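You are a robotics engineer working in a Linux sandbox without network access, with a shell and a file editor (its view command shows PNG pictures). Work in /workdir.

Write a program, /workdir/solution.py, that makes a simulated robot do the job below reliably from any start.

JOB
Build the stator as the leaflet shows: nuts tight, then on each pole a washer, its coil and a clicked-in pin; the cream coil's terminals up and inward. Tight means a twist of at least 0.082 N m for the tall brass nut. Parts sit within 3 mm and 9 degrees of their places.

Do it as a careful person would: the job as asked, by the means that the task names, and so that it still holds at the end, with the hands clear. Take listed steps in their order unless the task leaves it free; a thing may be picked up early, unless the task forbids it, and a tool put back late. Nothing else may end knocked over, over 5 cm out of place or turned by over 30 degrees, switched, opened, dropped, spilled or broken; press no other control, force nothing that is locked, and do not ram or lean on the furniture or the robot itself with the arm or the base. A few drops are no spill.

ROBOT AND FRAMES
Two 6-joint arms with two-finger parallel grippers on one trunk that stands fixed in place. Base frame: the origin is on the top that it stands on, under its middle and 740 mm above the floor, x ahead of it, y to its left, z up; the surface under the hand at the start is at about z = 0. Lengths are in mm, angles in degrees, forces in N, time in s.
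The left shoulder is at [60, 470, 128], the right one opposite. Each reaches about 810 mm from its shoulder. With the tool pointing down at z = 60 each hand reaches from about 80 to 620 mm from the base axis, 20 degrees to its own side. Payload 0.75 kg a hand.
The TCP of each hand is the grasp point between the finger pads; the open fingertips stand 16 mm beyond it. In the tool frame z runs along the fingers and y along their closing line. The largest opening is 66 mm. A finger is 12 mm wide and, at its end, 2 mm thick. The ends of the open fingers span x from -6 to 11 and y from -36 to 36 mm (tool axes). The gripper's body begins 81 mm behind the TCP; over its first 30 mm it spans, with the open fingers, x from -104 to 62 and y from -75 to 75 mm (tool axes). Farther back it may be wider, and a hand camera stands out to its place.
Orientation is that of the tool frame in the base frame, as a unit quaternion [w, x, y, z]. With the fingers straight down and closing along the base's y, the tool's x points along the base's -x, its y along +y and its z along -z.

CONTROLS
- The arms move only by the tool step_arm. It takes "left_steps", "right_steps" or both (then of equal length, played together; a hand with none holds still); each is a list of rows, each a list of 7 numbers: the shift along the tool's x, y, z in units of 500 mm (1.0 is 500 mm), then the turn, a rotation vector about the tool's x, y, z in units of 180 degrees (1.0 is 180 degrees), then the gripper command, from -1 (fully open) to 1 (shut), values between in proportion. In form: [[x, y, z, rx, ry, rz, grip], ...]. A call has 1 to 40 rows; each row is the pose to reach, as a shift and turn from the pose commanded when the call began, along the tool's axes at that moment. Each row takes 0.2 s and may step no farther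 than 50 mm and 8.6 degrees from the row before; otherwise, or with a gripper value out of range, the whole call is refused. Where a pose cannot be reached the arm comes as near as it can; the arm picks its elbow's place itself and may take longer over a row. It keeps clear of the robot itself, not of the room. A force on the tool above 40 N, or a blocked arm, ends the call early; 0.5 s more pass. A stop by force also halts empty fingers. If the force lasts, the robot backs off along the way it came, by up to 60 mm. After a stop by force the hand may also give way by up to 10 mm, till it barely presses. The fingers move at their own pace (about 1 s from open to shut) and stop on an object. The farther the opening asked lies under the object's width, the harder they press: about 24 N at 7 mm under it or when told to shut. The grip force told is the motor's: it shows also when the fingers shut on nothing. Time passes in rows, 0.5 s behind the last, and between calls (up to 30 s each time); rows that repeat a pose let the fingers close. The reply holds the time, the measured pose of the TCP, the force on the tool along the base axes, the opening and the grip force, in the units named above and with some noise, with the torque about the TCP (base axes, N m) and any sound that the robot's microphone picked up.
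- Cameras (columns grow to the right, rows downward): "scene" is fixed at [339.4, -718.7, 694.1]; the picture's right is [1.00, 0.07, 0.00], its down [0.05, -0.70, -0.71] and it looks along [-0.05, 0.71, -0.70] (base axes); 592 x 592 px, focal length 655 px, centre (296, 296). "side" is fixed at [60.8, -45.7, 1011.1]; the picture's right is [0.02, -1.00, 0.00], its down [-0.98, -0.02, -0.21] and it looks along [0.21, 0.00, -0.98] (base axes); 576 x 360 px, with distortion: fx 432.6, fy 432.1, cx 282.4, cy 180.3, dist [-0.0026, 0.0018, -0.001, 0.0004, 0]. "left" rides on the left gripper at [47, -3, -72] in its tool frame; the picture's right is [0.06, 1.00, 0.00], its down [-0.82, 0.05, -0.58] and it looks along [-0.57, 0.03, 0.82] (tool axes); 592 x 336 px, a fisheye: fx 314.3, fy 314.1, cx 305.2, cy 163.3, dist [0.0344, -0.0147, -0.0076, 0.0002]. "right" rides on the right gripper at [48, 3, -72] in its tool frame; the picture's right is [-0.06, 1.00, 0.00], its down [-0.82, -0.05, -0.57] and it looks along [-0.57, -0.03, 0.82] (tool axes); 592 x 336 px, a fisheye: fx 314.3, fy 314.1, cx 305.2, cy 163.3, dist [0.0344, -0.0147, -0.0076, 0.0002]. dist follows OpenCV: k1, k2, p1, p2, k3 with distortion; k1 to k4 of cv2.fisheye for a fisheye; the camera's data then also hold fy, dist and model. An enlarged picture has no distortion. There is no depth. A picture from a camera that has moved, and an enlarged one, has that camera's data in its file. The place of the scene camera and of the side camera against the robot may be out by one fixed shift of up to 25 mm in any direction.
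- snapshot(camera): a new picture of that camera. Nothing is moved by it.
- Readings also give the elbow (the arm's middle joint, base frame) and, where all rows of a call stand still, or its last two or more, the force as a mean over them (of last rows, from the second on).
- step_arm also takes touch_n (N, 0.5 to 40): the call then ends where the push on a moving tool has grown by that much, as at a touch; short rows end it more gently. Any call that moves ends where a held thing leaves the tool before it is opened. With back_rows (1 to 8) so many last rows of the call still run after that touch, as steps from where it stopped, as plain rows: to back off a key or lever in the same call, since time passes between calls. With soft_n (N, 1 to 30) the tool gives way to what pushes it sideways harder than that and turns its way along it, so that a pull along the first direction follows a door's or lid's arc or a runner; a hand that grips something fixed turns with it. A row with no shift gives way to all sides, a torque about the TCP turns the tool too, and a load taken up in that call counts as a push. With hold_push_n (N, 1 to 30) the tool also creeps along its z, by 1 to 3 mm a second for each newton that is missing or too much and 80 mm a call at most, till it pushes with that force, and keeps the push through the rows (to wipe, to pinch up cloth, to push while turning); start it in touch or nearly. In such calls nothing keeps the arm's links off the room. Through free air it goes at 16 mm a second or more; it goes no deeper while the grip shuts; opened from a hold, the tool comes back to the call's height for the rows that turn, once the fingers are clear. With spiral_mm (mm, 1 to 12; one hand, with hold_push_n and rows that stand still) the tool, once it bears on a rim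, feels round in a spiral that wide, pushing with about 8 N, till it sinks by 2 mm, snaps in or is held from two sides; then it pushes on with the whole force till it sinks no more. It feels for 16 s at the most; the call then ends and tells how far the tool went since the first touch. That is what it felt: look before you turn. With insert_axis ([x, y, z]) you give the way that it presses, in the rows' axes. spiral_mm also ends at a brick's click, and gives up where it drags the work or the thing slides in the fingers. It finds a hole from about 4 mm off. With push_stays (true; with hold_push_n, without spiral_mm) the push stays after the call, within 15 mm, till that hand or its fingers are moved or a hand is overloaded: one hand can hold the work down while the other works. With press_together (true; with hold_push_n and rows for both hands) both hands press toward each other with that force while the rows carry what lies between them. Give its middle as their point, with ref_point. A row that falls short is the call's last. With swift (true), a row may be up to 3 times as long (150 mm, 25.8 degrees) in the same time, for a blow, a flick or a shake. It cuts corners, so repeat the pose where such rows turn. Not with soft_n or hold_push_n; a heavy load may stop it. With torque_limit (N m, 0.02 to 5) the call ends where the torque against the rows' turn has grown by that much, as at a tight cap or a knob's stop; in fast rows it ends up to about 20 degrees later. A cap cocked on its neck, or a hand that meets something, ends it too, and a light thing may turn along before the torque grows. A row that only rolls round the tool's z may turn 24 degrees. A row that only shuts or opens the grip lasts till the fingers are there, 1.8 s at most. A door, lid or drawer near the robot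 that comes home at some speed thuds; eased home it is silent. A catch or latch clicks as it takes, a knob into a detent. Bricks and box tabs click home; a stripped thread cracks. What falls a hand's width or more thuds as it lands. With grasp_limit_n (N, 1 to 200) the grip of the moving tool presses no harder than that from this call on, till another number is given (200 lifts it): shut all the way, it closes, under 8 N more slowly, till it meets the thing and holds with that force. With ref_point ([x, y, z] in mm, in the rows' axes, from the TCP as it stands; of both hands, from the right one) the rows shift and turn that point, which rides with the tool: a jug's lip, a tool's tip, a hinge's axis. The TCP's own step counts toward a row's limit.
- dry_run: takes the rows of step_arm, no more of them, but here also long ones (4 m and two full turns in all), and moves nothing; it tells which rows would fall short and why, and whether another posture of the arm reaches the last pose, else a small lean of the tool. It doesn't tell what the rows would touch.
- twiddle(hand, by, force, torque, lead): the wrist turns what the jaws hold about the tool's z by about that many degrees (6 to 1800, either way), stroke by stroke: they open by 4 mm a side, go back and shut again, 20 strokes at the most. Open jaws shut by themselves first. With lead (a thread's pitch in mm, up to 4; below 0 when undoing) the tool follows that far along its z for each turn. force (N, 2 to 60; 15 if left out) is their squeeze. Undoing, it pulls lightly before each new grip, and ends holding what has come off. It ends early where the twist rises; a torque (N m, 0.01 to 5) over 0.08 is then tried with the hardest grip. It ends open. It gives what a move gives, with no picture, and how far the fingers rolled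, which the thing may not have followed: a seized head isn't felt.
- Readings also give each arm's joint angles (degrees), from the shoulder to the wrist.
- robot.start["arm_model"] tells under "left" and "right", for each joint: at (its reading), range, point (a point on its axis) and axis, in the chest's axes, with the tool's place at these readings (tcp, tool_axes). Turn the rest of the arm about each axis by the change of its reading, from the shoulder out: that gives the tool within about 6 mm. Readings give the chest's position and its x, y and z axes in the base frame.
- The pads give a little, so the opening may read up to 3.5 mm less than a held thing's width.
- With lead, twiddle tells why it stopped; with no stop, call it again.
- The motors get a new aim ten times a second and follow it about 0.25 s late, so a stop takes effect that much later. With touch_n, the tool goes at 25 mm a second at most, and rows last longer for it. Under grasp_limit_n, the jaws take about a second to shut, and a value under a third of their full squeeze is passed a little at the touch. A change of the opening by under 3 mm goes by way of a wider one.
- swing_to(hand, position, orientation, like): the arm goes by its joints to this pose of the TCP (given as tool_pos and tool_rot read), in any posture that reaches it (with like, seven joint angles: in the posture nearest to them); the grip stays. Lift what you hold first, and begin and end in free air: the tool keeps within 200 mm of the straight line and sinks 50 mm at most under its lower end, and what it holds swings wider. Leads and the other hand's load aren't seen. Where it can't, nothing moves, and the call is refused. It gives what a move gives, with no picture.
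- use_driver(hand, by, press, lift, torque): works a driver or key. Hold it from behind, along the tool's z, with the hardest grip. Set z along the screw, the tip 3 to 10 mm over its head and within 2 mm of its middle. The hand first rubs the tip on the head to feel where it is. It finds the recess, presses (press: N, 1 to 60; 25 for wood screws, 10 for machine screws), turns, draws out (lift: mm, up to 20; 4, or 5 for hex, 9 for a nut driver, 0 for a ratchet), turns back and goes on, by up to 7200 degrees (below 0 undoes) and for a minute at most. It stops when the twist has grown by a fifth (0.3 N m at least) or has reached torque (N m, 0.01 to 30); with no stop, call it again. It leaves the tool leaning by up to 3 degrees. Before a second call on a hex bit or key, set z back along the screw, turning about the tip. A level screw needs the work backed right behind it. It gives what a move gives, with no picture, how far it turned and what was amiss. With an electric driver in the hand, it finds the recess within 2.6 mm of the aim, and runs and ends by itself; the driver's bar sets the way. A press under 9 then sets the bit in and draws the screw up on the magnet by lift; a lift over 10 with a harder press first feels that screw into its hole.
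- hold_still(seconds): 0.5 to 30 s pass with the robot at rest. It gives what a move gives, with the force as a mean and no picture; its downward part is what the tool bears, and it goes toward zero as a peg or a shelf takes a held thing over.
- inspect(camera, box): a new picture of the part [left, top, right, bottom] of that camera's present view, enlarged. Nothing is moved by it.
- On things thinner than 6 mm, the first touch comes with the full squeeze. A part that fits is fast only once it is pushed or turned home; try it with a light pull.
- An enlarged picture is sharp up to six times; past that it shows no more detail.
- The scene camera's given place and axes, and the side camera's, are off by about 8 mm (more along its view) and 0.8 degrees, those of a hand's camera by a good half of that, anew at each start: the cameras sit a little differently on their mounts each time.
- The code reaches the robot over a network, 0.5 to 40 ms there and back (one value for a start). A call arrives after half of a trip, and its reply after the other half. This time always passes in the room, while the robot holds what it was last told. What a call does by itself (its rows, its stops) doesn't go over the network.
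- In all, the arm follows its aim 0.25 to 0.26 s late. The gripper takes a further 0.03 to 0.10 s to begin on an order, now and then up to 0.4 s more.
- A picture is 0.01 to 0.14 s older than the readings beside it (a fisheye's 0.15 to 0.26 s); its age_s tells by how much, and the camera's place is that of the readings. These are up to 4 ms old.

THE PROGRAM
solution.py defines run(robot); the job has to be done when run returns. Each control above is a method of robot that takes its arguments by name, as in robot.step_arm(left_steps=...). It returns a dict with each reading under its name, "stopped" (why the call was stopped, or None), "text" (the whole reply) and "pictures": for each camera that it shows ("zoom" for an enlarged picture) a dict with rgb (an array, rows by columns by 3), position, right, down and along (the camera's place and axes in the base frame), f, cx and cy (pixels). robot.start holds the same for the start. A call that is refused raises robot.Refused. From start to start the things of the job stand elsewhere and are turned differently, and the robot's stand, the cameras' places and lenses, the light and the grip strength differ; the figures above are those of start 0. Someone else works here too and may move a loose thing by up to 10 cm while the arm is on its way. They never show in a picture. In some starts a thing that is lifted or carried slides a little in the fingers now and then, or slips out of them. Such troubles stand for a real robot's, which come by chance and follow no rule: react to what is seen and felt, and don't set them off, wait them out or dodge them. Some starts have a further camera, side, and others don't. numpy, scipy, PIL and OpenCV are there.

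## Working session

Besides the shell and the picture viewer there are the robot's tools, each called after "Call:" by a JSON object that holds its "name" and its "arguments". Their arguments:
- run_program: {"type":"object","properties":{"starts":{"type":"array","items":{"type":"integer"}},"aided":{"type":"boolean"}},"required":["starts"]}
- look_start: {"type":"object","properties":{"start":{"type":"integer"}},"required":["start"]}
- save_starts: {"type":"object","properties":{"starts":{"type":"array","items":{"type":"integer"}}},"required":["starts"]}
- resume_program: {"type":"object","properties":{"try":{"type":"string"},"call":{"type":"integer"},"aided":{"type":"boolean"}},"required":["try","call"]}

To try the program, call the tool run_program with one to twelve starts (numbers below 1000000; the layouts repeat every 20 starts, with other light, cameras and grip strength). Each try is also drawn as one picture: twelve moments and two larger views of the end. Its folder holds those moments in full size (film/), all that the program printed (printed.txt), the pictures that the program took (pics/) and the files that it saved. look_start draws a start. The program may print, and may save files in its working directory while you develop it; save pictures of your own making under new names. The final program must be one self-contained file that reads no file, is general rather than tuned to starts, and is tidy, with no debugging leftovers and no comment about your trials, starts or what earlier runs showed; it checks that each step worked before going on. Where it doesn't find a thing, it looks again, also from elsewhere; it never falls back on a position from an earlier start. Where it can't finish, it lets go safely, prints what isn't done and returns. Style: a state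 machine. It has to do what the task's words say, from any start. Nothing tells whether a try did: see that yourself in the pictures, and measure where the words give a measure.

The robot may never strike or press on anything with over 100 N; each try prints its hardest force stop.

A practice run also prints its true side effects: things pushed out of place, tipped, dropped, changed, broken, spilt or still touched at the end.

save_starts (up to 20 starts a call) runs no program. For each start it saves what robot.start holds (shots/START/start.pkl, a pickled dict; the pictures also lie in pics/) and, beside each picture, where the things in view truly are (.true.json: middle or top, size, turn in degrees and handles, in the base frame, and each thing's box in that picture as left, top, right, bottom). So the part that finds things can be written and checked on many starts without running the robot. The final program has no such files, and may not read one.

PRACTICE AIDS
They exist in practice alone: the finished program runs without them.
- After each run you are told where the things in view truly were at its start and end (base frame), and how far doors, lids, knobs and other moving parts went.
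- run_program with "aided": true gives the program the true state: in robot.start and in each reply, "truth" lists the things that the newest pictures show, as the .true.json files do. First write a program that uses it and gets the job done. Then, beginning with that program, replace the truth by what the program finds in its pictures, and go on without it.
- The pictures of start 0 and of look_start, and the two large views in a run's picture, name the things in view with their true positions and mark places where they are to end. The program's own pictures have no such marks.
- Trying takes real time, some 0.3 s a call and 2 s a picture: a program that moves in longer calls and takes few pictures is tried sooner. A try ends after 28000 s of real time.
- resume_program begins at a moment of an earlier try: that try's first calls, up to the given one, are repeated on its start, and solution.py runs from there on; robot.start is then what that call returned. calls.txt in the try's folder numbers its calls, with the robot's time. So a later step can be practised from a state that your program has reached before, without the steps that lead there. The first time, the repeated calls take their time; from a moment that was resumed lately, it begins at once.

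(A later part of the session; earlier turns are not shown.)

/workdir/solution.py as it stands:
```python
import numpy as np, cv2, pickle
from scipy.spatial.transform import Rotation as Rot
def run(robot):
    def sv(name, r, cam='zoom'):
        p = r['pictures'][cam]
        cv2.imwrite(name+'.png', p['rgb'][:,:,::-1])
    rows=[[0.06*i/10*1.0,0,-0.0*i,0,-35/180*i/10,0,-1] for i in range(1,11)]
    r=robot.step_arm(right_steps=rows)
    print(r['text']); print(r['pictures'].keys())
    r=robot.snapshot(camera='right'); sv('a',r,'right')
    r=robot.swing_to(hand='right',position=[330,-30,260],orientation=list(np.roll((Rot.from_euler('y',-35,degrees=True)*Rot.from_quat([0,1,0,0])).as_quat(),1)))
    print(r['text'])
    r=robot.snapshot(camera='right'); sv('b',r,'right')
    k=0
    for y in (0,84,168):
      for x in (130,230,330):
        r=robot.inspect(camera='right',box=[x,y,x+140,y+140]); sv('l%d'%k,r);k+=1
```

View /workdir/pics/m6.png

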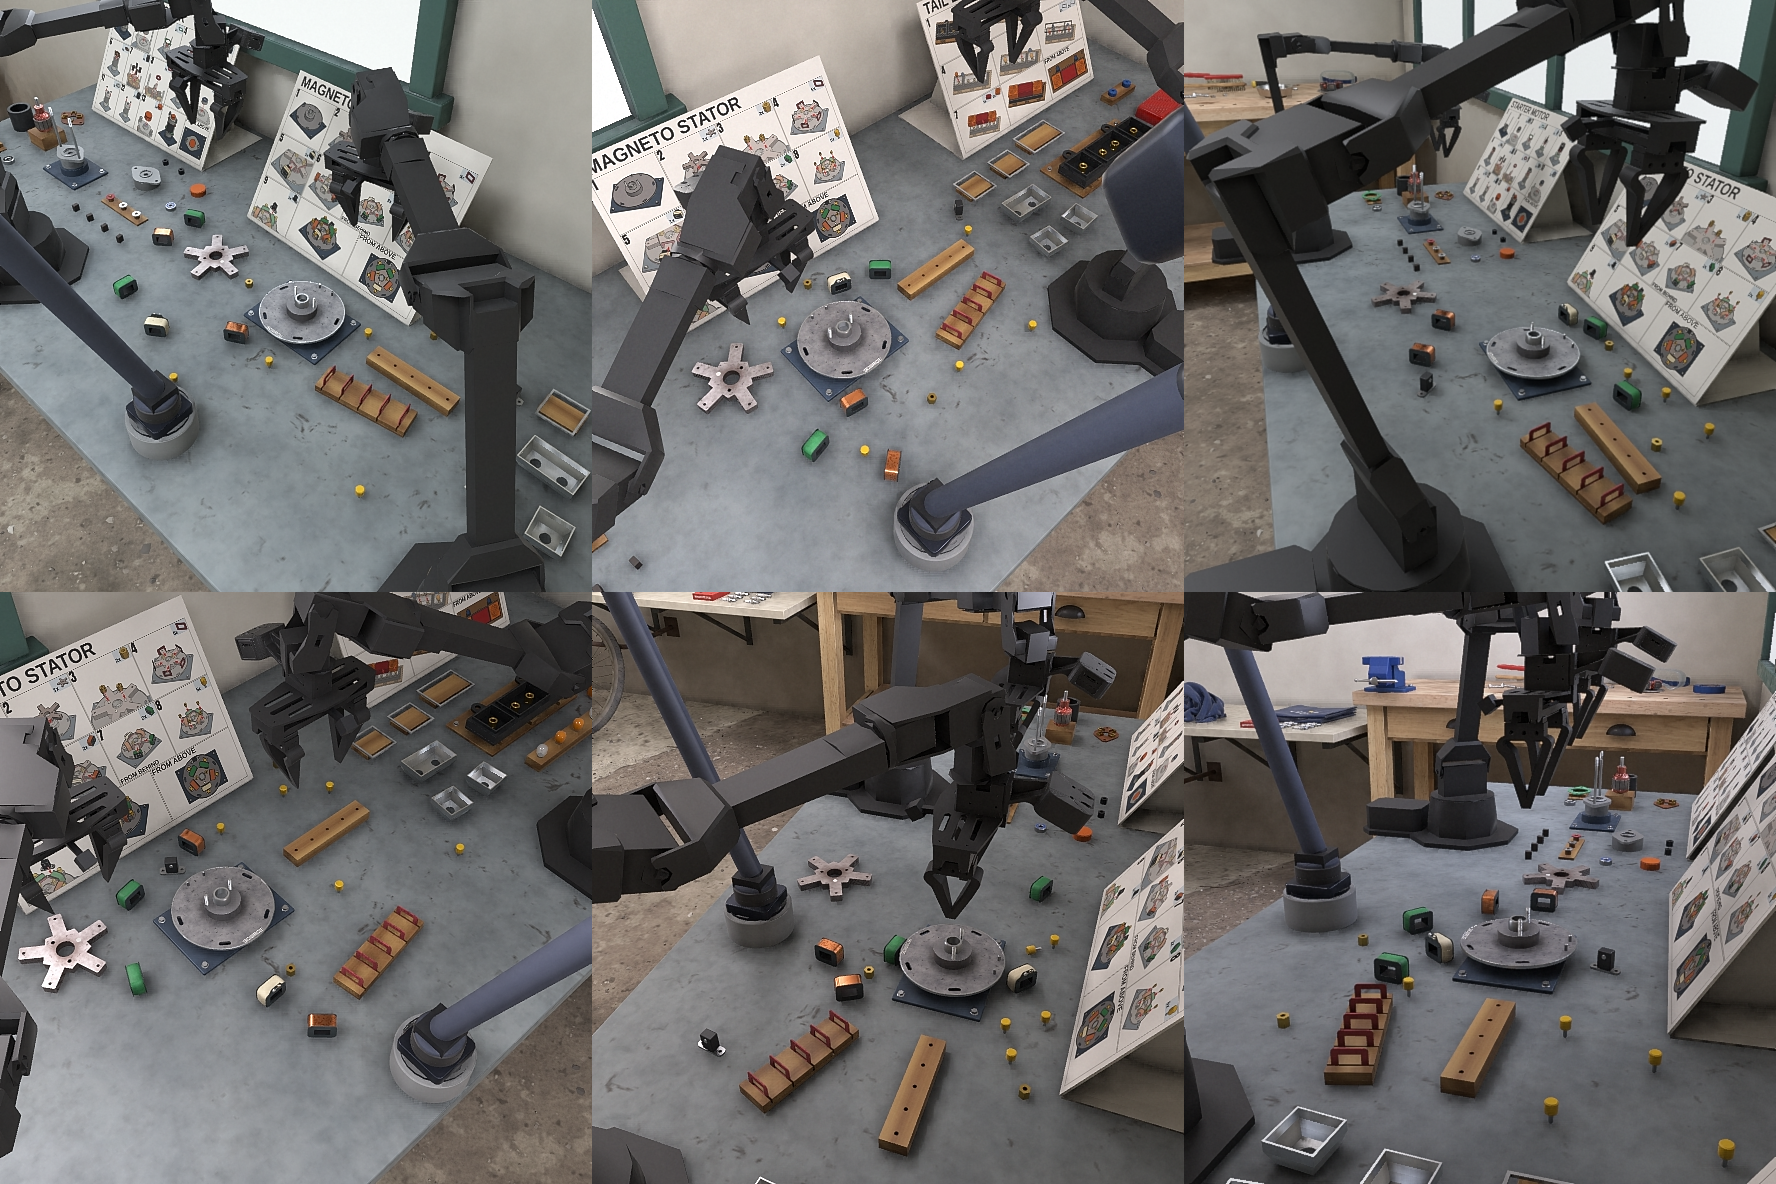

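```bash
mkdir -p /workdir/dev; cd /workdir; cat > dev/exp_base.py <<'EOF'
import numpy as np, cv2, pickle, time, os
from scipy.spatial.transform import Rotation as Rot
np.set_printoptions(precision=2, suppress=True, linewidth=200)
def q2R(q): return Rot.from_quat([q[1],q[2],q[3],q[0]]).as_matrix()
def R2q(R): return [float(v) for v in np.roll(Rot.from_matrix(R).as_quat(),1)]
def rv(v): return Rot.from_rotvec(np.radians(v)).as_matrix()
DOWN=np.diag([-1.,1,-1])
class Arm:
    def __init__(s,robot,side):
        s.r=robot;s.side=side;s.last=robot.start;s.g=-1
        s.p,s.R=s.pose()
    def pose(s): return np.array(s.last[s.side+'_tool_pos']),q2R(s.last[s.side+'_tool_rot'])
    def swing(s,p,R,**k):
        s.last=s.r.swing_to(hand=s.side,position=[float(v) for v in p],orientation=R2q(R),**k); s.p=np.array(p,float);s.R=R
        return s.last
    def row(s,p,R,g):
        return [float(v) for v in np.r_[s.R.T@(p-s.p)/500,Rot.from_matrix(s.R.T@R).as_rotvec()/np.pi,g]]
    def go(s,p=None,R=None,g=None,step=30,n=None,hold=0,**k):
        p=s.p if p is None else np.array(p,float); R=s.R if R is None else R
        if g is not None: s.g=g
        w=Rot.from_matrix(R@s.R.T).as_rotvec()
        n=n or int(max(1,np.ceil(np.linalg.norm(p-s.p)/step),np.ceil(np.degrees(np.linalg.norm(w))/8)))
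        rows=[s.row(s.p+(p-s.p)*i/n,Rot.from_rotvec(w*i/n).as_matrix()@s.R,s.g) for i in range(1,n+1)]
        rows+=[rows[-1]]*hold
        s.last=s.r.step_arm(**{s.side+'_steps':rows},**k); s.p=p;s.R=R
        return s.last
    def show(s,tag=''):
        p,R=s.pose();l=s.last
        print(tag,'t',l['time'],'cmd',s.p,'err',p-s.p,'rot',np.degrees(Rot.from_matrix(R@s.R.T).as_rotvec()),'F',l[s.side+'_force'],'J',l[s.side+'_joint angles'],'w',l[s.side+'_grip_width'],l['stopped'] or '')
LOG=[]
def pic(robot,arm,name,box=None,cam=None):
    cam=cam or arm.side
    r=robot.snapshot(camera=cam) if box is None else robot.inspect(camera=cam,box=box)
    p=r['pictures'][cam if box is None else 'zoom']
    cv2.imwrite(name+'.png',p['rgb'][:,:,::-1])
    pickle.dump(dict(pic=p,last={k:v for k,v in arm.last.items() if k!='pictures'},truth=r.get('truth'),cmd=(arm.p,arm.R),side=arm.side),open(name+'.pkl','wb'))
    return p
EOF
cat dev/exp_base.py > solution.py; cat >> solution.py <<'EOF'
def run(robot):
    print(os.getcwd(), os.cpu_count(), os.path.exists('/workdir/dev'))
    L=Arm(robot,'left');A=Arm(robot,'right')
    t=time.time()
    L.swing([250,300,250],DOWN);L.show()
    A.swing([355,-60,130],DOWN);A.show()
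    print('real',time.time()-t);t=time.time()
    print(robot.dry_run(right_steps=[[0,0,0,0,0,0,-1]])['text'])
    print(robot.dry_run(right_steps=[[-0.3,0.2,0,0,0,0,-1]])['text'])
    A.last=robot.hold_still(seconds=2);A.show('hold')
    for ax in range(3):
        e=np.eye(3)[ax]
        for d in [1]*8+[-1]*12+[4]:
            A.go(A.p+d*e);A.show('ax%d %d'%(ax,d))
    print('real',time.time()-t);t=time.time()
    pic(robot,A,'s0');print('real',time.time()-t);t=time.time()
    pic(robot,A,'s1',[150,0,450,300]);print('real',time.time()-t);t=time.time()
    pic(robot,A,'s2',[0,0,592,336]);print('real',time.time()-t);t=time.time()
    try: pic(robot,A,'s3',[150,-100,450,200])
    except robot.Refused as e: print(e)
    A.go(hold=39);print('real 8s',time.time()-t);t=time.time()
EOF
```

```text
(no output)
```

Call:
{"name": "run_program", "arguments": {"starts": [0], "aided": true}}

```text
start 0: the program ran to its end; ended at 60 s after 73 calls; force stops 0; side effects: none; picture: runs/004_start0/film.png
truly, at the start (base frame, mm): five-pole core middle [424.0, 154.0, 6.0], turned -114.0 degrees; red pole washer middle [288.0, -194.0, 19.0], turned -86.0 degrees; cream source coil middle [180.0, -41.0, 18.0], turned -53.0 degrees; red pole washer middle [290.0, -226.0, 19.0], turned -86.0 degrees; copper lighting coil middle [218.0, 130.0, 15.0], turned 35.0 degrees; red pole washer middle [292.0, -258.0, 19.0], turned -86.0 degrees; green charging coil middle [245.0, 286.0, 15.0], turned 74.0 degrees; red pole washer middle [295.0, -290.0, 19.0], turned -86.0 degrees; green charging coil middle [463.0, 28.0, 15.0], turned 13.0 degrees; red pole washer middle [297.0, -322.0, 19.0], turned -86.0 degrees; copper lighting coil middle [211.0, 29.0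, 15.0], turned -79.0 degrees; black pickup middle [78.0, -301.0, 14.0], turned 126.0 degrees; tall brass nut middle [462.0, -31.0, 6.0], turned 74.0 degrees; tall brass nut middle [395.0, -393.0, 6.0], turned 136.0 degrees; yellow locking pin middle [259.0, -71.0, 11.0], turned -61.0 degrees; yellow locking pin middle [272.0, 55.0, 11.0], turned 102.0 degrees
truly, at the end (base frame, mm): five-pole core middle [424.0, 154.0, 6.0], turned -114.0 degrees; red pole washer middle [288.0, -194.0, 19.0], turned -86.0 degrees; cream source coil middle [180.0, -41.0, 18.0], turned -53.0 degrees; red pole washer middle [290.0, -226.0, 19.0], turned -86.0 degrees; copper lighting coil middle [218.0, 130.0, 15.0], turned 35.0 degrees; red pole washer middle [292.0, -258.0, 19.0], turned -86.0 degrees; green charging coil middle [245.0, 286.0, 15.0], turned 74.0 degrees; red pole washer middle [295.0, -290.0, 19.0], turned -86.0 degrees; green charging coil middle [463.0, 28.0, 15.0], turned 13.0 degrees; red pole washer middle [297.0, -322.0, 19.0], turned -86.0 degrees; copper lighting coil middle [211.0, 29.0, 15.0], turned -79.0 degrees; black pickup middle [78.0, -301.0, 14.0], turned 126.0 degrees; tall brass nut middle [462.0, -31.0, 6.0], turned 74.0 degrees; tall brass nut middle [395.0, -393.0, 6.0], turned 136.0 degrees; yellow locking pin middle [259.0, -71.0, 11.0], turned -61.0 degrees; yellow locking pin middle [272.0, 55.0, 11.0], turned 102.0 degrees
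1.6] J [54.2, 32.8, 0.0, 63.6, 0.0, 86.1, 53.8] w 65.9 
ax2 1 t 41.1 cmd [355. -60. 137.] err [ -1.4  -3.  -20.3] rot [-2.06  1.49  0.34] F [-2.0, -2.7, -2.5] J [54.2, 32.8, 0.0, 63.4, 0.0, 86.4, 53.8] w 65.9 
ax2 1 t 41.9 cmd [355. -60. 138.] err [ -1.   -2.9 -20.6] rot [-1.95  1.37  0.34] F [-1.4, -2.6, -2.1] J [54.2, 32.8, 0.0, 63.2, 0.0, 86.5, 53.8] w 65.9 
ax2 -1 t 42.6 cmd [355. -60. 137.] err [ -0.8  -2.1 -18.6] rot [-1.95  1.37  0.34] F [-1.5, -2.9, -1.4] J [54.2, 32.7, 0.0, 63.0, 0.0, 86.6, 53.8] w 65.9 
ax2 -1 t 43.3 cmd [355. -60. 136.] err [ -0.8  -1.8 -17.3] rot [-1.83  1.26  0.34] F [0.5, 0.8, -0.3] J [54.2, 32.7, 0.0, 63.0, 0.0, 86.5, 53.8] w 65.9 
ax2 -1 t 44.1 cmd [355. -60. 135.] err [ -0.4  -1.3 -16.3] rot [-1.6   1.26  0.34] F [2.7, 3.8, 0.1] J [54.2, 32.7, 0.0, 63.0, 0.0, 86.3, 53.8] w 65.9 
ax2 -1 t 44.8 cmd [355. -60. 134.] err [ -0.3  -1.2 -15.3] rot [-1.6   1.15  0.34] F [2.1, 1.8, 0.9] J [54.2, 32.7, 0.0, 63.0, 0.0, 86.2, 53.8] w 65.9 
ax2 -1 t 45.5 cmd [355. -60. 133.] err [ -0.1  -0.7 -14.5] rot [-1.37  1.03  0.34] F [2.8, 4.5, 1.1] J [54.2, 32.7, 0.0, 63.1, 0.0, 86.0, 53.9] w 65.9 
ax2 -1 t 46.2 cmd [355. -60. 132.] err [ -0.1  -0.7 -13.8] rot [-1.37  1.03  0.34] F [2.4, 3.8, 1.4] J [54.2, 32.7, 0.0, 63.1, 0.0, 85.9, 53.9] w 65.9 
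ax2 -1 t 47.0 cmd [355. -60. 131.] err [  0.1  -0.5 -13.8] rot [-1.26  1.03  0.34] F [3.0, 4.5, 1.9] J [54.2, 32.7, 0.0, 63.3, 0.0, 85.7, 53.9] w 65.9 
ax2 -1 t 47.7 cmd [355. -60. 130.] err [  0.2  -0.4 -13.2] rot [-1.26  0.92  0.34] F [3.4, 3.9, 0.9] J [54.2, 32.7, 0.0, 63.4, 0.0, 85.5, 53.9] w 65.9 
ax2 -1 t 48.4 cmd [355. -60. 129.] err [  0.2  -0.4 -12.9] rot [-1.15  0.92  0.34] F [3.5, 3.9, 1.2] J [54.2, 32.7, 0.0, 63.6, 0.0, 85.3, 53.9] w 65.9 
ax2 -1 t 49.2 cmd [355. -60. 128.] err [  0.1  -0.4 -12. ] rot [-1.15  0.92  0.34] F [2.1, 4.1, 2.0] J [54.2, 32.7, 0.0, 63.6, 0.0, 85.3, 53.9] w 65.9 
ax2 -1 t 49.9 cmd [355. -60. 127.] err [  0.1  -0.3 -12.5] rot [-1.15  0.92  0.34] F [2.2, 4.2, 2.0] J [54.2, 32.7, 0.0, 63.9, 0.0, 85.0, 53.9] w 65.9 
ax2 -1 t 50.6 cmd [355. -60. 126.] err [  0.   -0.3 -11.6] rot [-1.15  0.92  0.34] F [1.2, 2.1, 0.7] J [54.2, 32.7, 0.0, 63.9, 0.0, 85.0, 53.9] w 65.9 
ax2 4 t 51.4 cmd [355. -60. 130.] err [ -0.8  -1.2 -15.3] rot [-1.49  1.15  0.34] F [-0.9, -2.3, -1.8] J [54.3, 32.7, 0.0, 63.9, 0.0, 85.3, 53.9] w 65.9 
real 50.28988313674927
real 2.354930877685547
real 1.6056737899780273
real 1.402341365814209
-100 is not a number from 0 to 336
real 8s 6.243670225143433
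```

```bash
cd /workdir; cat runs/004_start0/printed.txt | cut -c1-210
```

```text
/workdir/runs/004_start0 2 True
 t 1.5 cmd [250. 300. 250.] err [ 1.9 -2.1 -5.6] rot [0.92 1.03 0.11] F [2.4, -2.3, 1.6] J [41.9, -18.1, 0.0, 105.7, 0.1, 93.9, 41.9] w 65.9 
 t 2.5 cmd [355. -60. 130.] err [-0.6 -2.1 -2.9] rot [-0.57  0.46  0.34] F [0.0, -0.4, 0.5] J [54.2, 31.4, 0.0, 63.7, 0.1, 85.7, 53.8] w 65.9 
real 2.370159864425659
every row is in reach
right hand would fall short: row 1 (row 1: the arm is stretched; short by 110.0 mm and 0.0 degrees; no clear posture reaches the last pose from here)
hold t 5.1 cmd [355. -60. 130.] err [-0.4 -1.4 -4.3] rot [-0.57  0.46  0.34] F [-0.6, -1.7, 0.9] J [54.2, 31.5, 0.0, 63.7, 0.1, 85.6, 53.8] w 65.9 
ax0 1 t 5.9 cmd [356. -60. 130.] err [-1.1 -1.  -4.5] rot [-0.46  0.46  0.34] F [-0.4, -0.3, 0.7] J [54.2, 31.5, 0.0, 63.7, 0.1, 85.4, 53.8] w 65.9 
ax0 1 t 6.7 cmd [357. -60. 130.] err [-2.2 -0.9 -5.5] rot [-0.57  0.46  0.34] F [-3.8, -5.0, -0.5] J [54.2, 31.7, 0.0, 63.7, 0.1, 85.4, 53.8] w 65.9 
ax0 1 t 7.4 cmd [358. -60. 130.] err [-3.1 -1.  -7.2] rot [-0.69  0.46  0.34] F [-3.2, -4.6, -1.8] J [54.2, 31.8, 0.0, 63.7, 0.1, 85.4, 53.8] w 65.9 
ax0 1 t 8.1 cmd [359. -60. 130.] err [-2.8 -1.3 -7.7] rot [-0.8   0.57  0.23] F [-2.9, -5.0, -2.2] J [54.0, 32.0, 0.0, 63.5, 0.1, 85.5, 53.8] w 65.9 
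ax0 1 t 8.9 cmd [360. -60. 130.] err [-3.6 -1.2 -7.6] rot [-0.69  0.57  0.23] F [-4.6, -5.2, -1.0] J [54.0, 32.0, 0.0, 63.5, 0.1, 85.5, 53.8] w 65.9 
ax0 1 t 9.6 cmd [361. -60. 130.] err [-3.2 -0.8 -7.5] rot [-0.8   0.57  0.11] F [-3.8, -6.1, -1.7] J [53.9, 32.3, 0.0, 63.0, 0.1, 85.7, 53.7] w 65.9 
ax0 1 t 10.3 cmd [362. -60. 130.] err [-2.9 -1.1 -7.5] rot [-0.8   0.57  0.11] F [-4.8, -6.6, -2.1] J [53.8, 32.5, 0.0, 62.7, 0.1, 85.9, 53.6] w 65.9 
ax0 1 t 11.1 cmd [363. -60. 130.] err [-3.1 -1.7 -7.2] rot [-0.8   0.57  0.11] F [-4.0, -5.6, -1.0] J [53.7, 32.5, 0.0, 62.5, 0.1, 86.0, 53.5] w 65.9 
ax0 -1 t 11.8 cmd [362. -60. 130.] err [-2.  -1.6 -7.1] rot [-0.8   0.57  0.11] F [-3.2, -5.3, -2.0] J [53.7, 32.6, 0.0, 62.5, 0.1, 86.0, 53.5] w 65.9 
ax0 -1 t 12.5 cmd [361. -60. 130.] err [-0.9 -1.5 -7. ] rot [-0.8   0.57  0.11] F [-2.5, -4.0, -0.5] J [53.7, 32.6, 0.0, 62.4, 0.1, 86.0, 53.5] w 65.9 
ax0 -1 t 13.2 cmd [360. -60. 130.] err [-0.2 -1.2 -7.1] rot [-0.8   0.57  0.23] F [-0.3, 0.8, 0.7] J [53.7, 32.6, 0.0, 62.4, 0.1, 86.0, 53.5] w 65.9 
ax0 -1 t 14.0 cmd [359. -60. 130.] err [ 1.  -0.7 -7.5] rot [-0.69  0.57  0.23] F [2.6, 2.7, 1.3] J [53.7, 32.6, 0.0, 62.5, 0.1, 85.9, 53.5] w 65.9 
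ax0 -1 t 14.7 cmd [358. -60. 130.] err [ 1.2 -0.7 -8.5] rot [-0.8   0.57  0.34] F [2.3, 2.0, 1.8] J [53.8, 32.6, 0.0, 62.7, 0.1, 85.8, 53.5] w 65.9 
ax0 -1 t 15.4 cmd [357. -60. 130.] err [ 0.7 -0.7 -9.9] rot [-1.03  0.69  0.34] F [3.3, 3.7, 1.3] J [53.9, 32.6, 0.0, 62.9, 0.1, 85.7, 53.6] w 65.9 
ax0 -1 t 16.2 cmd [356. -60. 130.] err [  0.9  -0.5 -10.8] rot [-1.03  0.8   0.34] F [2.9, 3.9, 1.6] J [54.0, 32.6, 0.0, 63.1, 0.1, 85.6, 53.7] w 65.9 
ax0 -1 t 16.9 cmd [355. -60. 130.] err [  1.4  -0.7 -11.5] rot [-1.15  0.8   0.34] F [3.6, 3.1, 1.2] J [54.1, 32.6, 0.0, 63.3, 0.1, 85.5, 53.7] w 65.9 
ax0 -1 t 17.6 cmd [354. -60. 130.] err [  0.3  -0.8 -14.3] rot [-1.26  1.03  0.34] F [3.1, 4.3, 1.7] J [54.2, 32.6, 0.0, 63.8, 0.1, 85.3, 53.9] w 65.9 
ax0 -1 t 18.4 cmd [353. -60. 130.] err [  0.6  -0.2 -14.5] rot [-1.26  1.03  0.34] F [2.6, 3.5, 0.6] J [54.3, 32.6, 0.0, 63.8, 0.1, 85.3, 54.0] w 65.9 
ax0 -1 t 19.1 cmd [352. -60. 130.] err [  0.8  -0.7 -15.7] rot [-1.49  1.15  0.34] F [3.6, 4.6, 0.7] J [54.4, 32.6, 0.0, 64.1, 0.1, 85.2, 54.0] w 65.9 
ax0 -1 t 19.8 cmd [351. -60. 130.] err [  1.1  -1.3 -16.9] rot [-1.6   1.26  0.34] F [3.2, 5.9, 1.1] J [54.4, 32.6, 0.0, 64.3, 0.1, 85.1, 54.1] w 65.9 
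ax0 4 t 20.6 cmd [355. -60. 130.] err [ -2.2  -1.1 -15.7] rot [-1.49  1.15  0.23] F [-3.0, -3.6, -1.1] J [54.4, 32.5, 0.0, 64.2, 0.0, 85.2, 54.1] w 65.9 
ax1 1 t 21.3 cmd [355. -59. 130.] err [ -1.8  -1.7 -14. ] rot [-1.37  1.03  0.23] F [-2.2, -4.3, -2.6] J [54.4, 32.5, 0.0, 63.8, 0.0, 85.4, 54.1] w 65.9 
ax1 1 t 22.0 cmd [355. -58. 130.] err [ -1.6  -2.5 -13.5] rot [-1.26  1.03  0.23] F [-3.4, -4.4, -2.0] J [54.4, 32.6, 0.0, 63.7, 0.0, 85.4, 54.1] w 65.9 
ax1 1 t 22.8 cmd [355. -57. 130.] err [ -0.6  -2.4 -10.9] rot [-1.15  0.8   0.23] F [-3.4, -5.3, -1.6] J [54.4, 32.6, 0.0, 63.2, 0.0, 85.7, 54.1] w 65.9 
ax1 1 t 23.5 cmd [355. -56. 130.] err [-0.9 -2.3 -9.9] rot [-1.03  0.69  0.34] F [-3.3, -4.9, -2.3] J [54.5, 32.6, 0.0, 63.0, 0.0, 85.7, 54.1] w 65.9 
ax1 1 t 24.2 cmd [355. -55. 130.] err [-1.1 -2.3 -8.8] rot [-0.92  0.69  0.34] F [-2.8, -6.1, -1.3] J [54.5, 32.6, 0.0, 62.8, 0.0, 85.8, 54.2] w 65.9 
ax1 1 t 24.9 cmd [355. -54. 130.] err [-1.4 -2.9 -7.8] rot [-0.8   0.57  0.34] F [-3.6, -5.8, -1.7] J [54.6, 32.6, 0.0, 62.5, 0.0, 85.9, 54.2] w 65.9 
ax1 1 t 25.7 cmd [355. -53. 130.] err [-1.6 -3.  -7.6] rot [-0.8   0.57  0.34] F [-4.6, -6.5, -3.1] J [54.7, 32.8, 0.0, 62.2, 0.0, 86.1, 54.3] w 65.9 
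ax1 1 t 26.4 cmd [355. -52. 130.] err [-1.7 -3.3 -8.3] rot [-0.92  0.57  0.34] F [-3.6, -5.3, -2.0] J [54.7, 32.9, 0.0, 62.1, 0.0, 86.1, 54.4] w 65.9 
ax1 -1 t 27.1 cmd [355. -53. 130.] err [-1.5 -1.9 -8. ] rot [-0.8   0.57  0.34] F [-4.3, -5.3, -1.8] J [54.7, 32.9, 0.0, 62.0, 0.0, 86.1, 54.4] w 65.9 
ax1 -1 t 27.9 cmd [355. -54. 130.] err [-1.5 -0.8 -8. ] rot [-0.8   0.57  0.34] F [-0.2, 0.6, 1.3] J [54.7, 33.0, 0.0, 61.9, 0.0, 86.1, 54.4] w 65.9 
ax1 -1 t 28.6 cmd [355. -55. 130.] err [-1.5  0.1 -8.1] rot [-0.8   0.57  0.34] F [1.5, 2.3, 2.7] J [54.7, 33.0, 0.0, 62.0, 0.0, 86.1, 54.4] w 65.9 
ax1 -1 t 29.3 cmd [355. -56. 130.] err [-0.7  0.3 -8.4] rot [-0.92  0.57  0.23] F [1.7, 2.2, 0.8] J [54.6, 33.0, 0.0, 62.0, 0.0, 86.1, 54.4] w 65.9 
ax1 -1 t 30.1 cmd [355. -57. 130.] err [-0.9  0.8 -9.4] rot [-1.03  0.69  0.23] F [1.3, 3.7, 2.3] J [54.6, 33.0, 0.0, 62.2, 0.0, 86.1, 54.4] w 65.9 
ax1 -1 t 30.8 cmd [355. -58. 130.] err [ -1.1   0.8 -11.3] rot [-1.15  0.8   0.23] F [2.9, 4.1, 1.7] J [54.5, 33.0, 0.0, 62.6, 0.0, 85.9, 54.3] w 65.9 
ax1 -1 t 31.5 cmd [355. -59. 130.] err [ -1.    1.1 -12.5] rot [-1.26  0.92  0.23] F [2.3, 3.8, 1.6] J [54.5, 32.9, 0.0, 62.8, 0.0, 85.8, 54.3] w 65.9 
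ax1 -1 t 32.3 cmd [355. -60. 130.] err [ -1.2   1.3 -14.3] rot [-1.37  1.03  0.11] F [2.7, 4.0, 1.1] J [54.5, 32.9, 0.0, 63.2, 0.0, 85.6, 54.3] w 65.9 
ax1 -1 t 33.0 cmd [355. -61. 130.] err [ -0.4   0.6 -16.5] rot [-1.49  1.03  0.11] F [3.9, 5.1, 1.4] J [54.3, 32.9, 0.0, 63.6, 0.0, 85.4, 54.1] w 65.9 
ax1 -1 t 33.7 cmd [355. -62. 130.] err [ -1.    0.5 -18.6] rot [-1.72  1.15  0.11] F [3.2, 5.3, 0.9] J [54.3, 32.9, 0.0, 64.1, 0.0, 85.2, 54.0] w 65.9 
ax1 -1 t 34.5 cmd [355. -63. 130.] err [ -0.4   0.4 -19.4] rot [-1.83  1.26  0.11] F [3.9, 5.8, 0.8] J [54.1, 32.9, 0.0, 64.3, 0.0, 85.1, 53.9] w 65.9 
ax1 -1 t 35.2 cmd [355. -64. 130.] err [ -0.4   0.6 -20.7] rot [-1.95  1.37  0.11] F [2.8, 6.3, 0.7] J [54.0, 32.9, 0.0, 64.6, 0.0, 85.0, 53.8] w 65.9 
ax1 4 t 35.9 cmd [355. -60. 130.] err [  0.1  -3.  -18.5] rot [-1.83  1.26  0.11] F [-2.2, -3.2, -2.0] J [54.0, 32.9, 0.0, 64.2, 0.0, 85.2, 53.8] w 65.9 
ax2 1 t 36.6 cmd [355. -60. 131.] err [  0.   -2.8 -19.2] rot [-1.83  1.26  0.23] F [-1.2, -1.2, -2.5] J [54.1, 32.8, 0.0, 64.1, 0.0, 85.3, 53.8] w 65.9 
ax2 1 t 37.4 cmd [355. -60. 132.] err [ -0.3  -2.9 -20. ] rot [-1.95  1.37  0.23] F [-1.1, -1.5, -1.4] J [54.1, 32.8, 0.0, 64.1, 0.0, 85.4, 53.8] w 65.9 
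ax2 1 t 38.1 cmd [355. -60. 133.] err [ -0.8  -3.2 -20.6] rot [-2.06  1.37  0.23] F [-2.1, -1.4, -1.9] J [54.1, 32.8, 0.0, 64.1, 0.0, 85.6, 53.8] w 65.9 
ax2 1 t 38.9 cmd [355. -60. 134.] err [ -0.3  -2.7 -19.8] rot [-1.83  1.26  0.23] F [-1.1, -1.6, -1.9] J [54.1, 32.8, 0.0, 63.7, 0.0, 85.8, 53.8] w 65.9 
ax2 1 t 39.7 cmd [355. -60. 135.] err [ -0.6  -2.7 -20.5] rot [-1.95  1.37  0.23] F [-2.1, -2.1, -1.9] J [54.2, 32.8, 0.0, 63.6, 0.0, 85.9, 53.8] w 65.9 
ax2 1 t 40.4 cmd [355. -60. 136.] err [ -1.3  -3.1 -20.9] rot [-2.06  1.49  0.34] F [-1.0, -2.1, -1.6] J [54.2, 32.8, 0.0, 63.6, 0.0, 86.1, 53.8] w 65.9 
ax2 1 t 41.1 cmd [355. -60. 137.] err [ -1.4  -3.  -20.3] rot [-2.06  1.49  0.34] F [-2.0, -2.7, -2.5] J [54.2, 32.8, 0.0, 63.4, 0.0, 86.4, 53.8] w 65.9 
ax2 1 t 41.9 cmd [355. -60. 138.] err [ -1.   -2.9 -20.6] rot [-1.95  1.37  0.34] F [-1.4, -2.6, -2.1] J [54.2, 32.8, 0.0, 63.2, 0.0, 86.5, 53.8] w 65.9 
ax2 -1 t 42.6 cmd [355. -60. 137.] err [ -0.8  -2.1 -18.6] rot [-1.95  1.37  0.34] F [-1.5, -2.9, -1.4] J [54.2, 32.7, 0.0, 63.0, 0.0, 86.6, 53.8] w 65.9 
ax2 -1 t 43.3 cmd [355. -60. 136.] err [ -0.8  -1.8 -17.3] rot [-1.83  1.26  0.34] F [0.5, 0.8, -0.3] J [54.2, 32.7, 0.0, 63.0, 0.0, 86.5, 53.8] w 65.9 
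ax2 -1 t 44.1 cmd [355. -60. 135.] err [ -0.4  -1.3 -16.3] rot [-1.6   1.26  0.34] F [2.7, 3.8, 0.1] J [54.2, 32.7, 0.0, 63.0, 0.0, 86.3, 53.8] w 65.9 
ax2 -1 t 44.8 cmd [355. -60. 134.] err [ -0.3  -1.2 -15.3] rot [-1.6   1.15  0.34] F [2.1, 1.8, 0.9] J [54.2, 32.7, 0.0, 63.0, 0.0, 86.2, 53.8] w 65.9 
ax2 -1 t 45.5 cmd [355. -60. 133.] err [ -0.1  -0.7 -14.5] rot [-1.37  1.03  0.34] F [2.8, 4.5, 1.1] J [54.2, 32.7, 0.0, 63.1, 0.0, 86.0, 53.9] w 65.9 
ax2 -1 t 46.2 cmd [355. -60. 132.] err [ -0.1  -0.7 -13.8] rot [-1.37  1.03  0.34] F [2.4, 3.8, 1.4] J [54.2, 32.7, 0.0, 63.1, 0.0, 85.9, 53.9] w 65.9 
ax2 -1 t 47.0 cmd [355. -60. 131.] err [  0.1  -0.5 -13.8] rot [-1.26  1.03  0.34] F [3.0, 4.5, 1.9] J [54.2, 32.7, 0.0, 63.3, 0.0, 85.7, 53.9] w 65.9 
ax2 -1 t 47.7 cmd [355. -60. 130.] err [  0.2  -0.4 -13.2] rot [-1.26  0.92  0.34] F [3.4, 3.9, 0.9] J [54.2, 32.7, 0.0, 63.4, 0.0, 85.5, 53.9] w 65.9 
ax2 -1 t 48.4 cmd [355. -60. 129.] err [  0.2  -0.4 -12.9] rot [-1.15  0.92  0.34] F [3.5, 3.9, 1.2] J [54.2, 32.7, 0.0, 63.6, 0.0, 85.3, 53.9] w 65.9 
ax2 -1 t 49.2 cmd [355. -60. 128.] err [  0.1  -0.4 -12. ] rot [-1.15  0.92  0.34] F [2.1, 4.1, 2.0] J [54.2, 32.7, 0.0, 63.6, 0.0, 85.3, 53.9] w 65.9 
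ax2 -1 t 49.9 cmd [355. -60. 127.] err [  0.1  -0.3 -12.5] rot [-1.15  0.92  0.34] F [2.2, 4.2, 2.0] J [54.2, 32.7, 0.0, 63.9, 0.0, 85.0, 53.9] w 65.9 
ax2 -1 t 50.6 cmd [355. -60. 126.] err [  0.   -0.3 -11.6] rot [-1.15  0.92  0.34] F [1.2, 2.1, 0.7] J [54.2, 32.7, 0.0, 63.9, 0.0, 85.0, 53.9] w 65.9 
ax2 4 t 51.4 cmd [355. -60. 130.] err [ -0.8  -1.2 -15.3] rot [-1.49  1.15  0.34] F [-0.9, -2.3, -1.8] J [54.3, 32.7, 0.0, 63.9, 0.0, 85.3, 53.9] w 65.9 
real 50.28988313674927
real 2.354930877685547
real 1.6056737899780273
real 1.402341365814209
-100 is not a number from 0 to 336
real 8s 6.243670225143433
```

```bash
cd /workdir; cat > dev/kin0.py <<'EOF'
class Kin:
    IDX=[0,1,3,4,5,6]
    def __init__(s,start,side):
        m=start['arm_model'][side];I=s.IDX
        s.at=np.array(m['at'])[I];s.lim=np.array(m['range'])[I]
        s.pt=np.array(m['point'])[I]+np.array(start['chest position'])
        s.ax=np.array(m['axis'])[I];s.ax/=np.linalg.norm(s.ax,axis=1)[:,None]
        s.tcp=np.array(m['tcp'])+np.array(start['chest position'])
        s.R0=Rot.from_matrix(np.array(m['tool_axes']).T).as_matrix()
    def fk(s,q,jac=False):
        R=np.eye(3);t=np.zeros(3);A=[];P=[]
        for i in range(6):
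            A.append(R@s.ax[i]);P.append(R@s.pt[i]+t)
            Ri=cv2.Rodrigues(s.ax[i]*np.radians(q[i]-s.at[i]))[0]
            t=t+R@(s.pt[i]-Ri@s.pt[i]);R=R@Ri
        p=R@s.tcp+t;R=R@s.R0
        if not jac: return p,R
        A=np.array(A);P=np.array(P)
        return p,R,np.vstack([np.cross(A,p-P).T*np.pi/180,A.T])
    def ik(s,p,R,q):
        q=np.array(q,float)
        for _ in range(60):
            p1,R1,J=s.fk(q,True)
            e=np.r_[p-p1,np.degrees(cv2.Rodrigues(R@R1.T)[0].ravel())]
            if np.abs(e).max()<1e-3:break
            d=np.linalg.solve(J.T@J+1e-4*np.eye(6),J.T@e)
            q+=d*min(1,10/np.abs(d).max())
        return q
def yawR(a,tilt=0,lean=0): return rv([0,0,a])@DOWN@rv([0,tilt,0])@rv([lean,0,0])
def proj(p,X):
    v=(np.array(X,float)-p['position'])@np.array([p['right'],p['down'],p['along']]).T
    if p.get('model')=='fisheye':
        r=np.hypot(v[0],v[1]);th=np.arctan2(r,v[2]);k=p['dist'];td=th*(1+k[0]*th**2+k[1]*th**4+k[2]*th**6+k[3]*th**8)
        return np.array([p['cx']+p['f']*td*v[0]/r,p['cy']+p['fy']*td*v[1]/r])
    return np.array([p['cx']+p['f']*v[0]/v[2],p['cy']+p['f']*v[1]/v[2]])
def zoomat(robot,arm,name,X,rad):
    c=dict(robot.start['pictures'][arm.side]);p0=np.array(robot.start[arm.side+'_tool_pos']);R0=q2R(robot.start[arm.side+'_tool_rot'])
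    p,R=arm.pose();M=R@R0.T
    c['position']=p+M@(c['position']-p0)
    for k in('right','down','along'):c[k]=M@c[k]
    u=proj(c,X);h=min(168,max(50,c['f']*rad/np.linalg.norm(np.array(X)-c['position'])))
    u=np.clip(u,[h,h],[592-h,336-h])
    return pic(robot,arm,name,[int(u[0]-h),int(u[1]-h),int(u[0]+h),int(u[1]+h)])
def view(arm,X,yaw,tilt,d,off=20):
    R=yawR(yaw,tilt);a=np.radians(off)
    arm.swing(np.array(X)-R@(np.array([48,0,-72])+d*np.array([-np.sin(a),0,np.cos(a)]))+[0,0,6],R)
EOF
cat dev/exp_base.py dev/kin0.py > solution.py; cat >> solution.py <<'EOF'
def run(robot):
    L=Arm(robot,'left');A=Arm(robot,'right')
    L.swing([250,330,250],DOWN)
    F=np.array([355,-35,35])
    def tv(arm,name,X,yaw,tilt,d,rad,off=22):
        try:
            view(arm,X,yaw,tilt,d,off); zoomat(robot,arm,name,X,rad)
        except robot.Refused as e: print(name,str(e)[:100])
    tv(A,'f0',F,0,0,230,110)
    tv(A,'f1',F,60,20,230,110)
    tv(A,'f2',F,120,20,230,110)
    tv(A,'f3',F,0,-25,230,110)
    tv(A,'f4',F,60,-35,230,110)
    tv(A,'f5',F,60,-35,150,50)
    tv(A,'f6',F,-60,0,150,50)
    tv(A,'f7',F,60,10,150,50)
    W=[297,-322,19]
    A.swing([250,-250,200],DOWN)
    tv(A,'w0',W,94,-25,150,30)
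    tv(A,'w1',W,94,-40,150,30)
    tv(A,'w2',W,4,0,150,30)
    tv(A,'w3',W,50,-20,150,30)
    N=[395,-393,6]
    tv(A,'n0',N,0,10,130,20);tv(A,'n1',N,0,-35,150,20)
    A.swing([250,-250,200],DOWN)
    P=[78,-301,14]
    tv(A,'k0',P,36,0,150,30);tv(A,'k1',P,126,0,150,30);tv(A,'k2',P,-144,0,150,30);tv(A,'k3',P,-54,0,150,30)
    A.swing([250,-250,200],DOWN)
    C=[180,-41,18]
    tv(A,'c0',C,127,-30,150,35);tv(A,'c1',C,37,-30,150,35);tv(A,'c2',C,-53,0,150,35);tv(A,'c3',C,80,10,150,35)
    tv(A,'p0',[259,-71,11],90,-35,160,20);tv(A,'p1',[259,-71,11],30,0,150,20)
    A.swing([250,-300,250],DOWN)
    K=[424,154,6]
    tv(L,'r0',K,0,0,200,75);tv(L,'r1',K,-50,20,200,75);tv(L,'r2',K,-50,-30,200,75);tv(L,'r3',K,-110,-20,170,50)
    G=[245,286,15]
    tv(L,'g0',G,-106,-30,150,30);tv(L,'g1',G,-16,-20,150,30);tv(L,'g2',G,-60,10,150,30)
    G=[218,130,15]
    tv(L,'o0',G,35,0,150,30);tv(L,'o1',G,-145,-30,150,30)
    tv(L,'c4',C,-53,-35,150,35);tv(L,'c5',C,-100,-35,150,35)
EOF
cp solution.py dev/exp_geo.py
```

```text
(no output)
```

Call:
{"name": "run_program", "arguments": {"starts": [0], "aided": true}}

```text
start 0: the program ran to its end; ended at 79 s after 73 calls; force stops 0; side effects: none; picture: runs/005_start0/film.png
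truly, at the start (base frame, mm): five-pole core middle [424.0, 154.0, 6.0], turned -114.0 degrees; red pole washer middle [288.0, -194.0, 19.0], turned -86.0 degrees; cream source coil middle [180.0, -41.0, 18.0], turned -53.0 degrees; red pole washer middle [290.0, -226.0, 19.0], turned -86.0 degrees; copper lighting coil middle [218.0, 130.0, 15.0], turned 35.0 degrees; red pole washer middle [292.0, -258.0, 19.0], turned -86.0 degrees; green charging coil middle [245.0, 286.0, 15.0], turned 74.0 degrees; red pole washer middle [295.0, -290.0, 19.0], turned -86.0 degrees; green charging coil middle [463.0, 28.0, 15.0], turned 13.0 degrees; red pole washer middle [297.0, -322.0, 19.0], turned -86.0 degrees; copper lighting coil middle [211.0, 29.0, 15.0], turned -79.0 degrees; black pickup middle [78.0, -301.0, 14.0], turned 126.0 degrees; tall brass nut middle [462.0, -31.0, 6.0], turned 74.0 degrees; tall brass nut middle [395.0, -393.0, 6.0], turned 136.0 degrees; yellow locking pin middle [259.0, -71.0, 11.0], turned -61.0 degrees; yellow locking pin middle [272.0, 55.0, 11.0], turned 102.0 degrees
truly, at the end (base frame, mm): five-pole core middle [424.0, 154.0, 6.0], turned -114.0 degrees; red pole washer middle [288.0, -194.0, 19.0], turned -86.0 degrees; cream source coil middle [180.0, -41.0, 18.0], turned -53.0 degrees; red pole washer middle [290.0, -226.0, 19.0], turned -86.0 degrees; copper lighting coil middle [207.0, 51.0, 15.0], turned 76.0 degrees; red pole washer middle [292.0, -258.0, 19.0], turned -86.0 degrees; green charging coil middle [245.0, 286.0, 15.0], turned 74.0 degrees; red pole washer middle [295.0, -290.0, 19.0], turned -86.0 degrees; green charging coil middle [463.0, 28.0, 15.0], turned 13.0 degrees; red pole washer middle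 [297.0, -322.0, 19.0], turned -86.0 degrees; copper lighting coil middle [211.0, 27.0, 15.0], turned -84.0 degrees; black pickup middle [78.0, -301.0, 14.0], turned 126.0 degrees; tall brass nut middle [462.0, -31.0, 6.0], turned 74.0 degrees; tall brass nut middle [395.0, -393.0, 6.0], turned 136.0 degrees; yellow locking pin middle [259.0, -71.0, 11.0], turned -61.0 degrees; yellow locking pin middle [272.0, 55.0, 11.0], turned 102.0 degrees
f1 it found no way there; nothing moved
f2 it found no way there; nothing moved
```

```bash
cd /workdir; cat > dev/mont.py <<'EOF'
import sys,cv2,numpy as np,os
def mont(files,out,cols=3,size=None,labels=True):
    ims=[]
    for f in files:
        im=cv2.imread(f) if isinstance(f,str) else f
        if im is None: continue
        if size: im=cv2.resize(im,(size,int(im.shape[0]*size/im.shape[1])),interpolation=cv2.INTER_AREA)
        if labels and isinstance(f,str): cv2.putText(im,os.path.basename(f)[:-4],(4,18),0,0.6,(0,255,255),2)
        ims.append(im)
    h=max(i.shape[0] for i in ims);w=max(i.shape[1] for i in ims)
    M=np.zeros((h*((len(ims)+cols-1)//cols),w*min(cols,len(ims)),3),np.uint8)
    for k,i in enumerate(ims): M[k//cols*h:k//cols*h+i.shape[0],k%cols*w:k%cols*w+i.shape[1]]=i
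    cv2.imwrite(out,M)
if __name__=='__main__':
    mont(sys.argv[4:],sys.argv[1],int(sys.argv[2]),int(sys.argv[3]) or None)
EOF
R=runs/005_start0; python3 dev/mont.py pics/a.png 3 0 $R/f?.png $R/r1.png; python3 dev/mont.py pics/b.png 4 480 $R/[wnk]?.png $R/p?.png;  python3 dev/mont.py pics/c.png 4 480 $R/[cgo]?.png $R/r3.png
```

```text
(no output)
```

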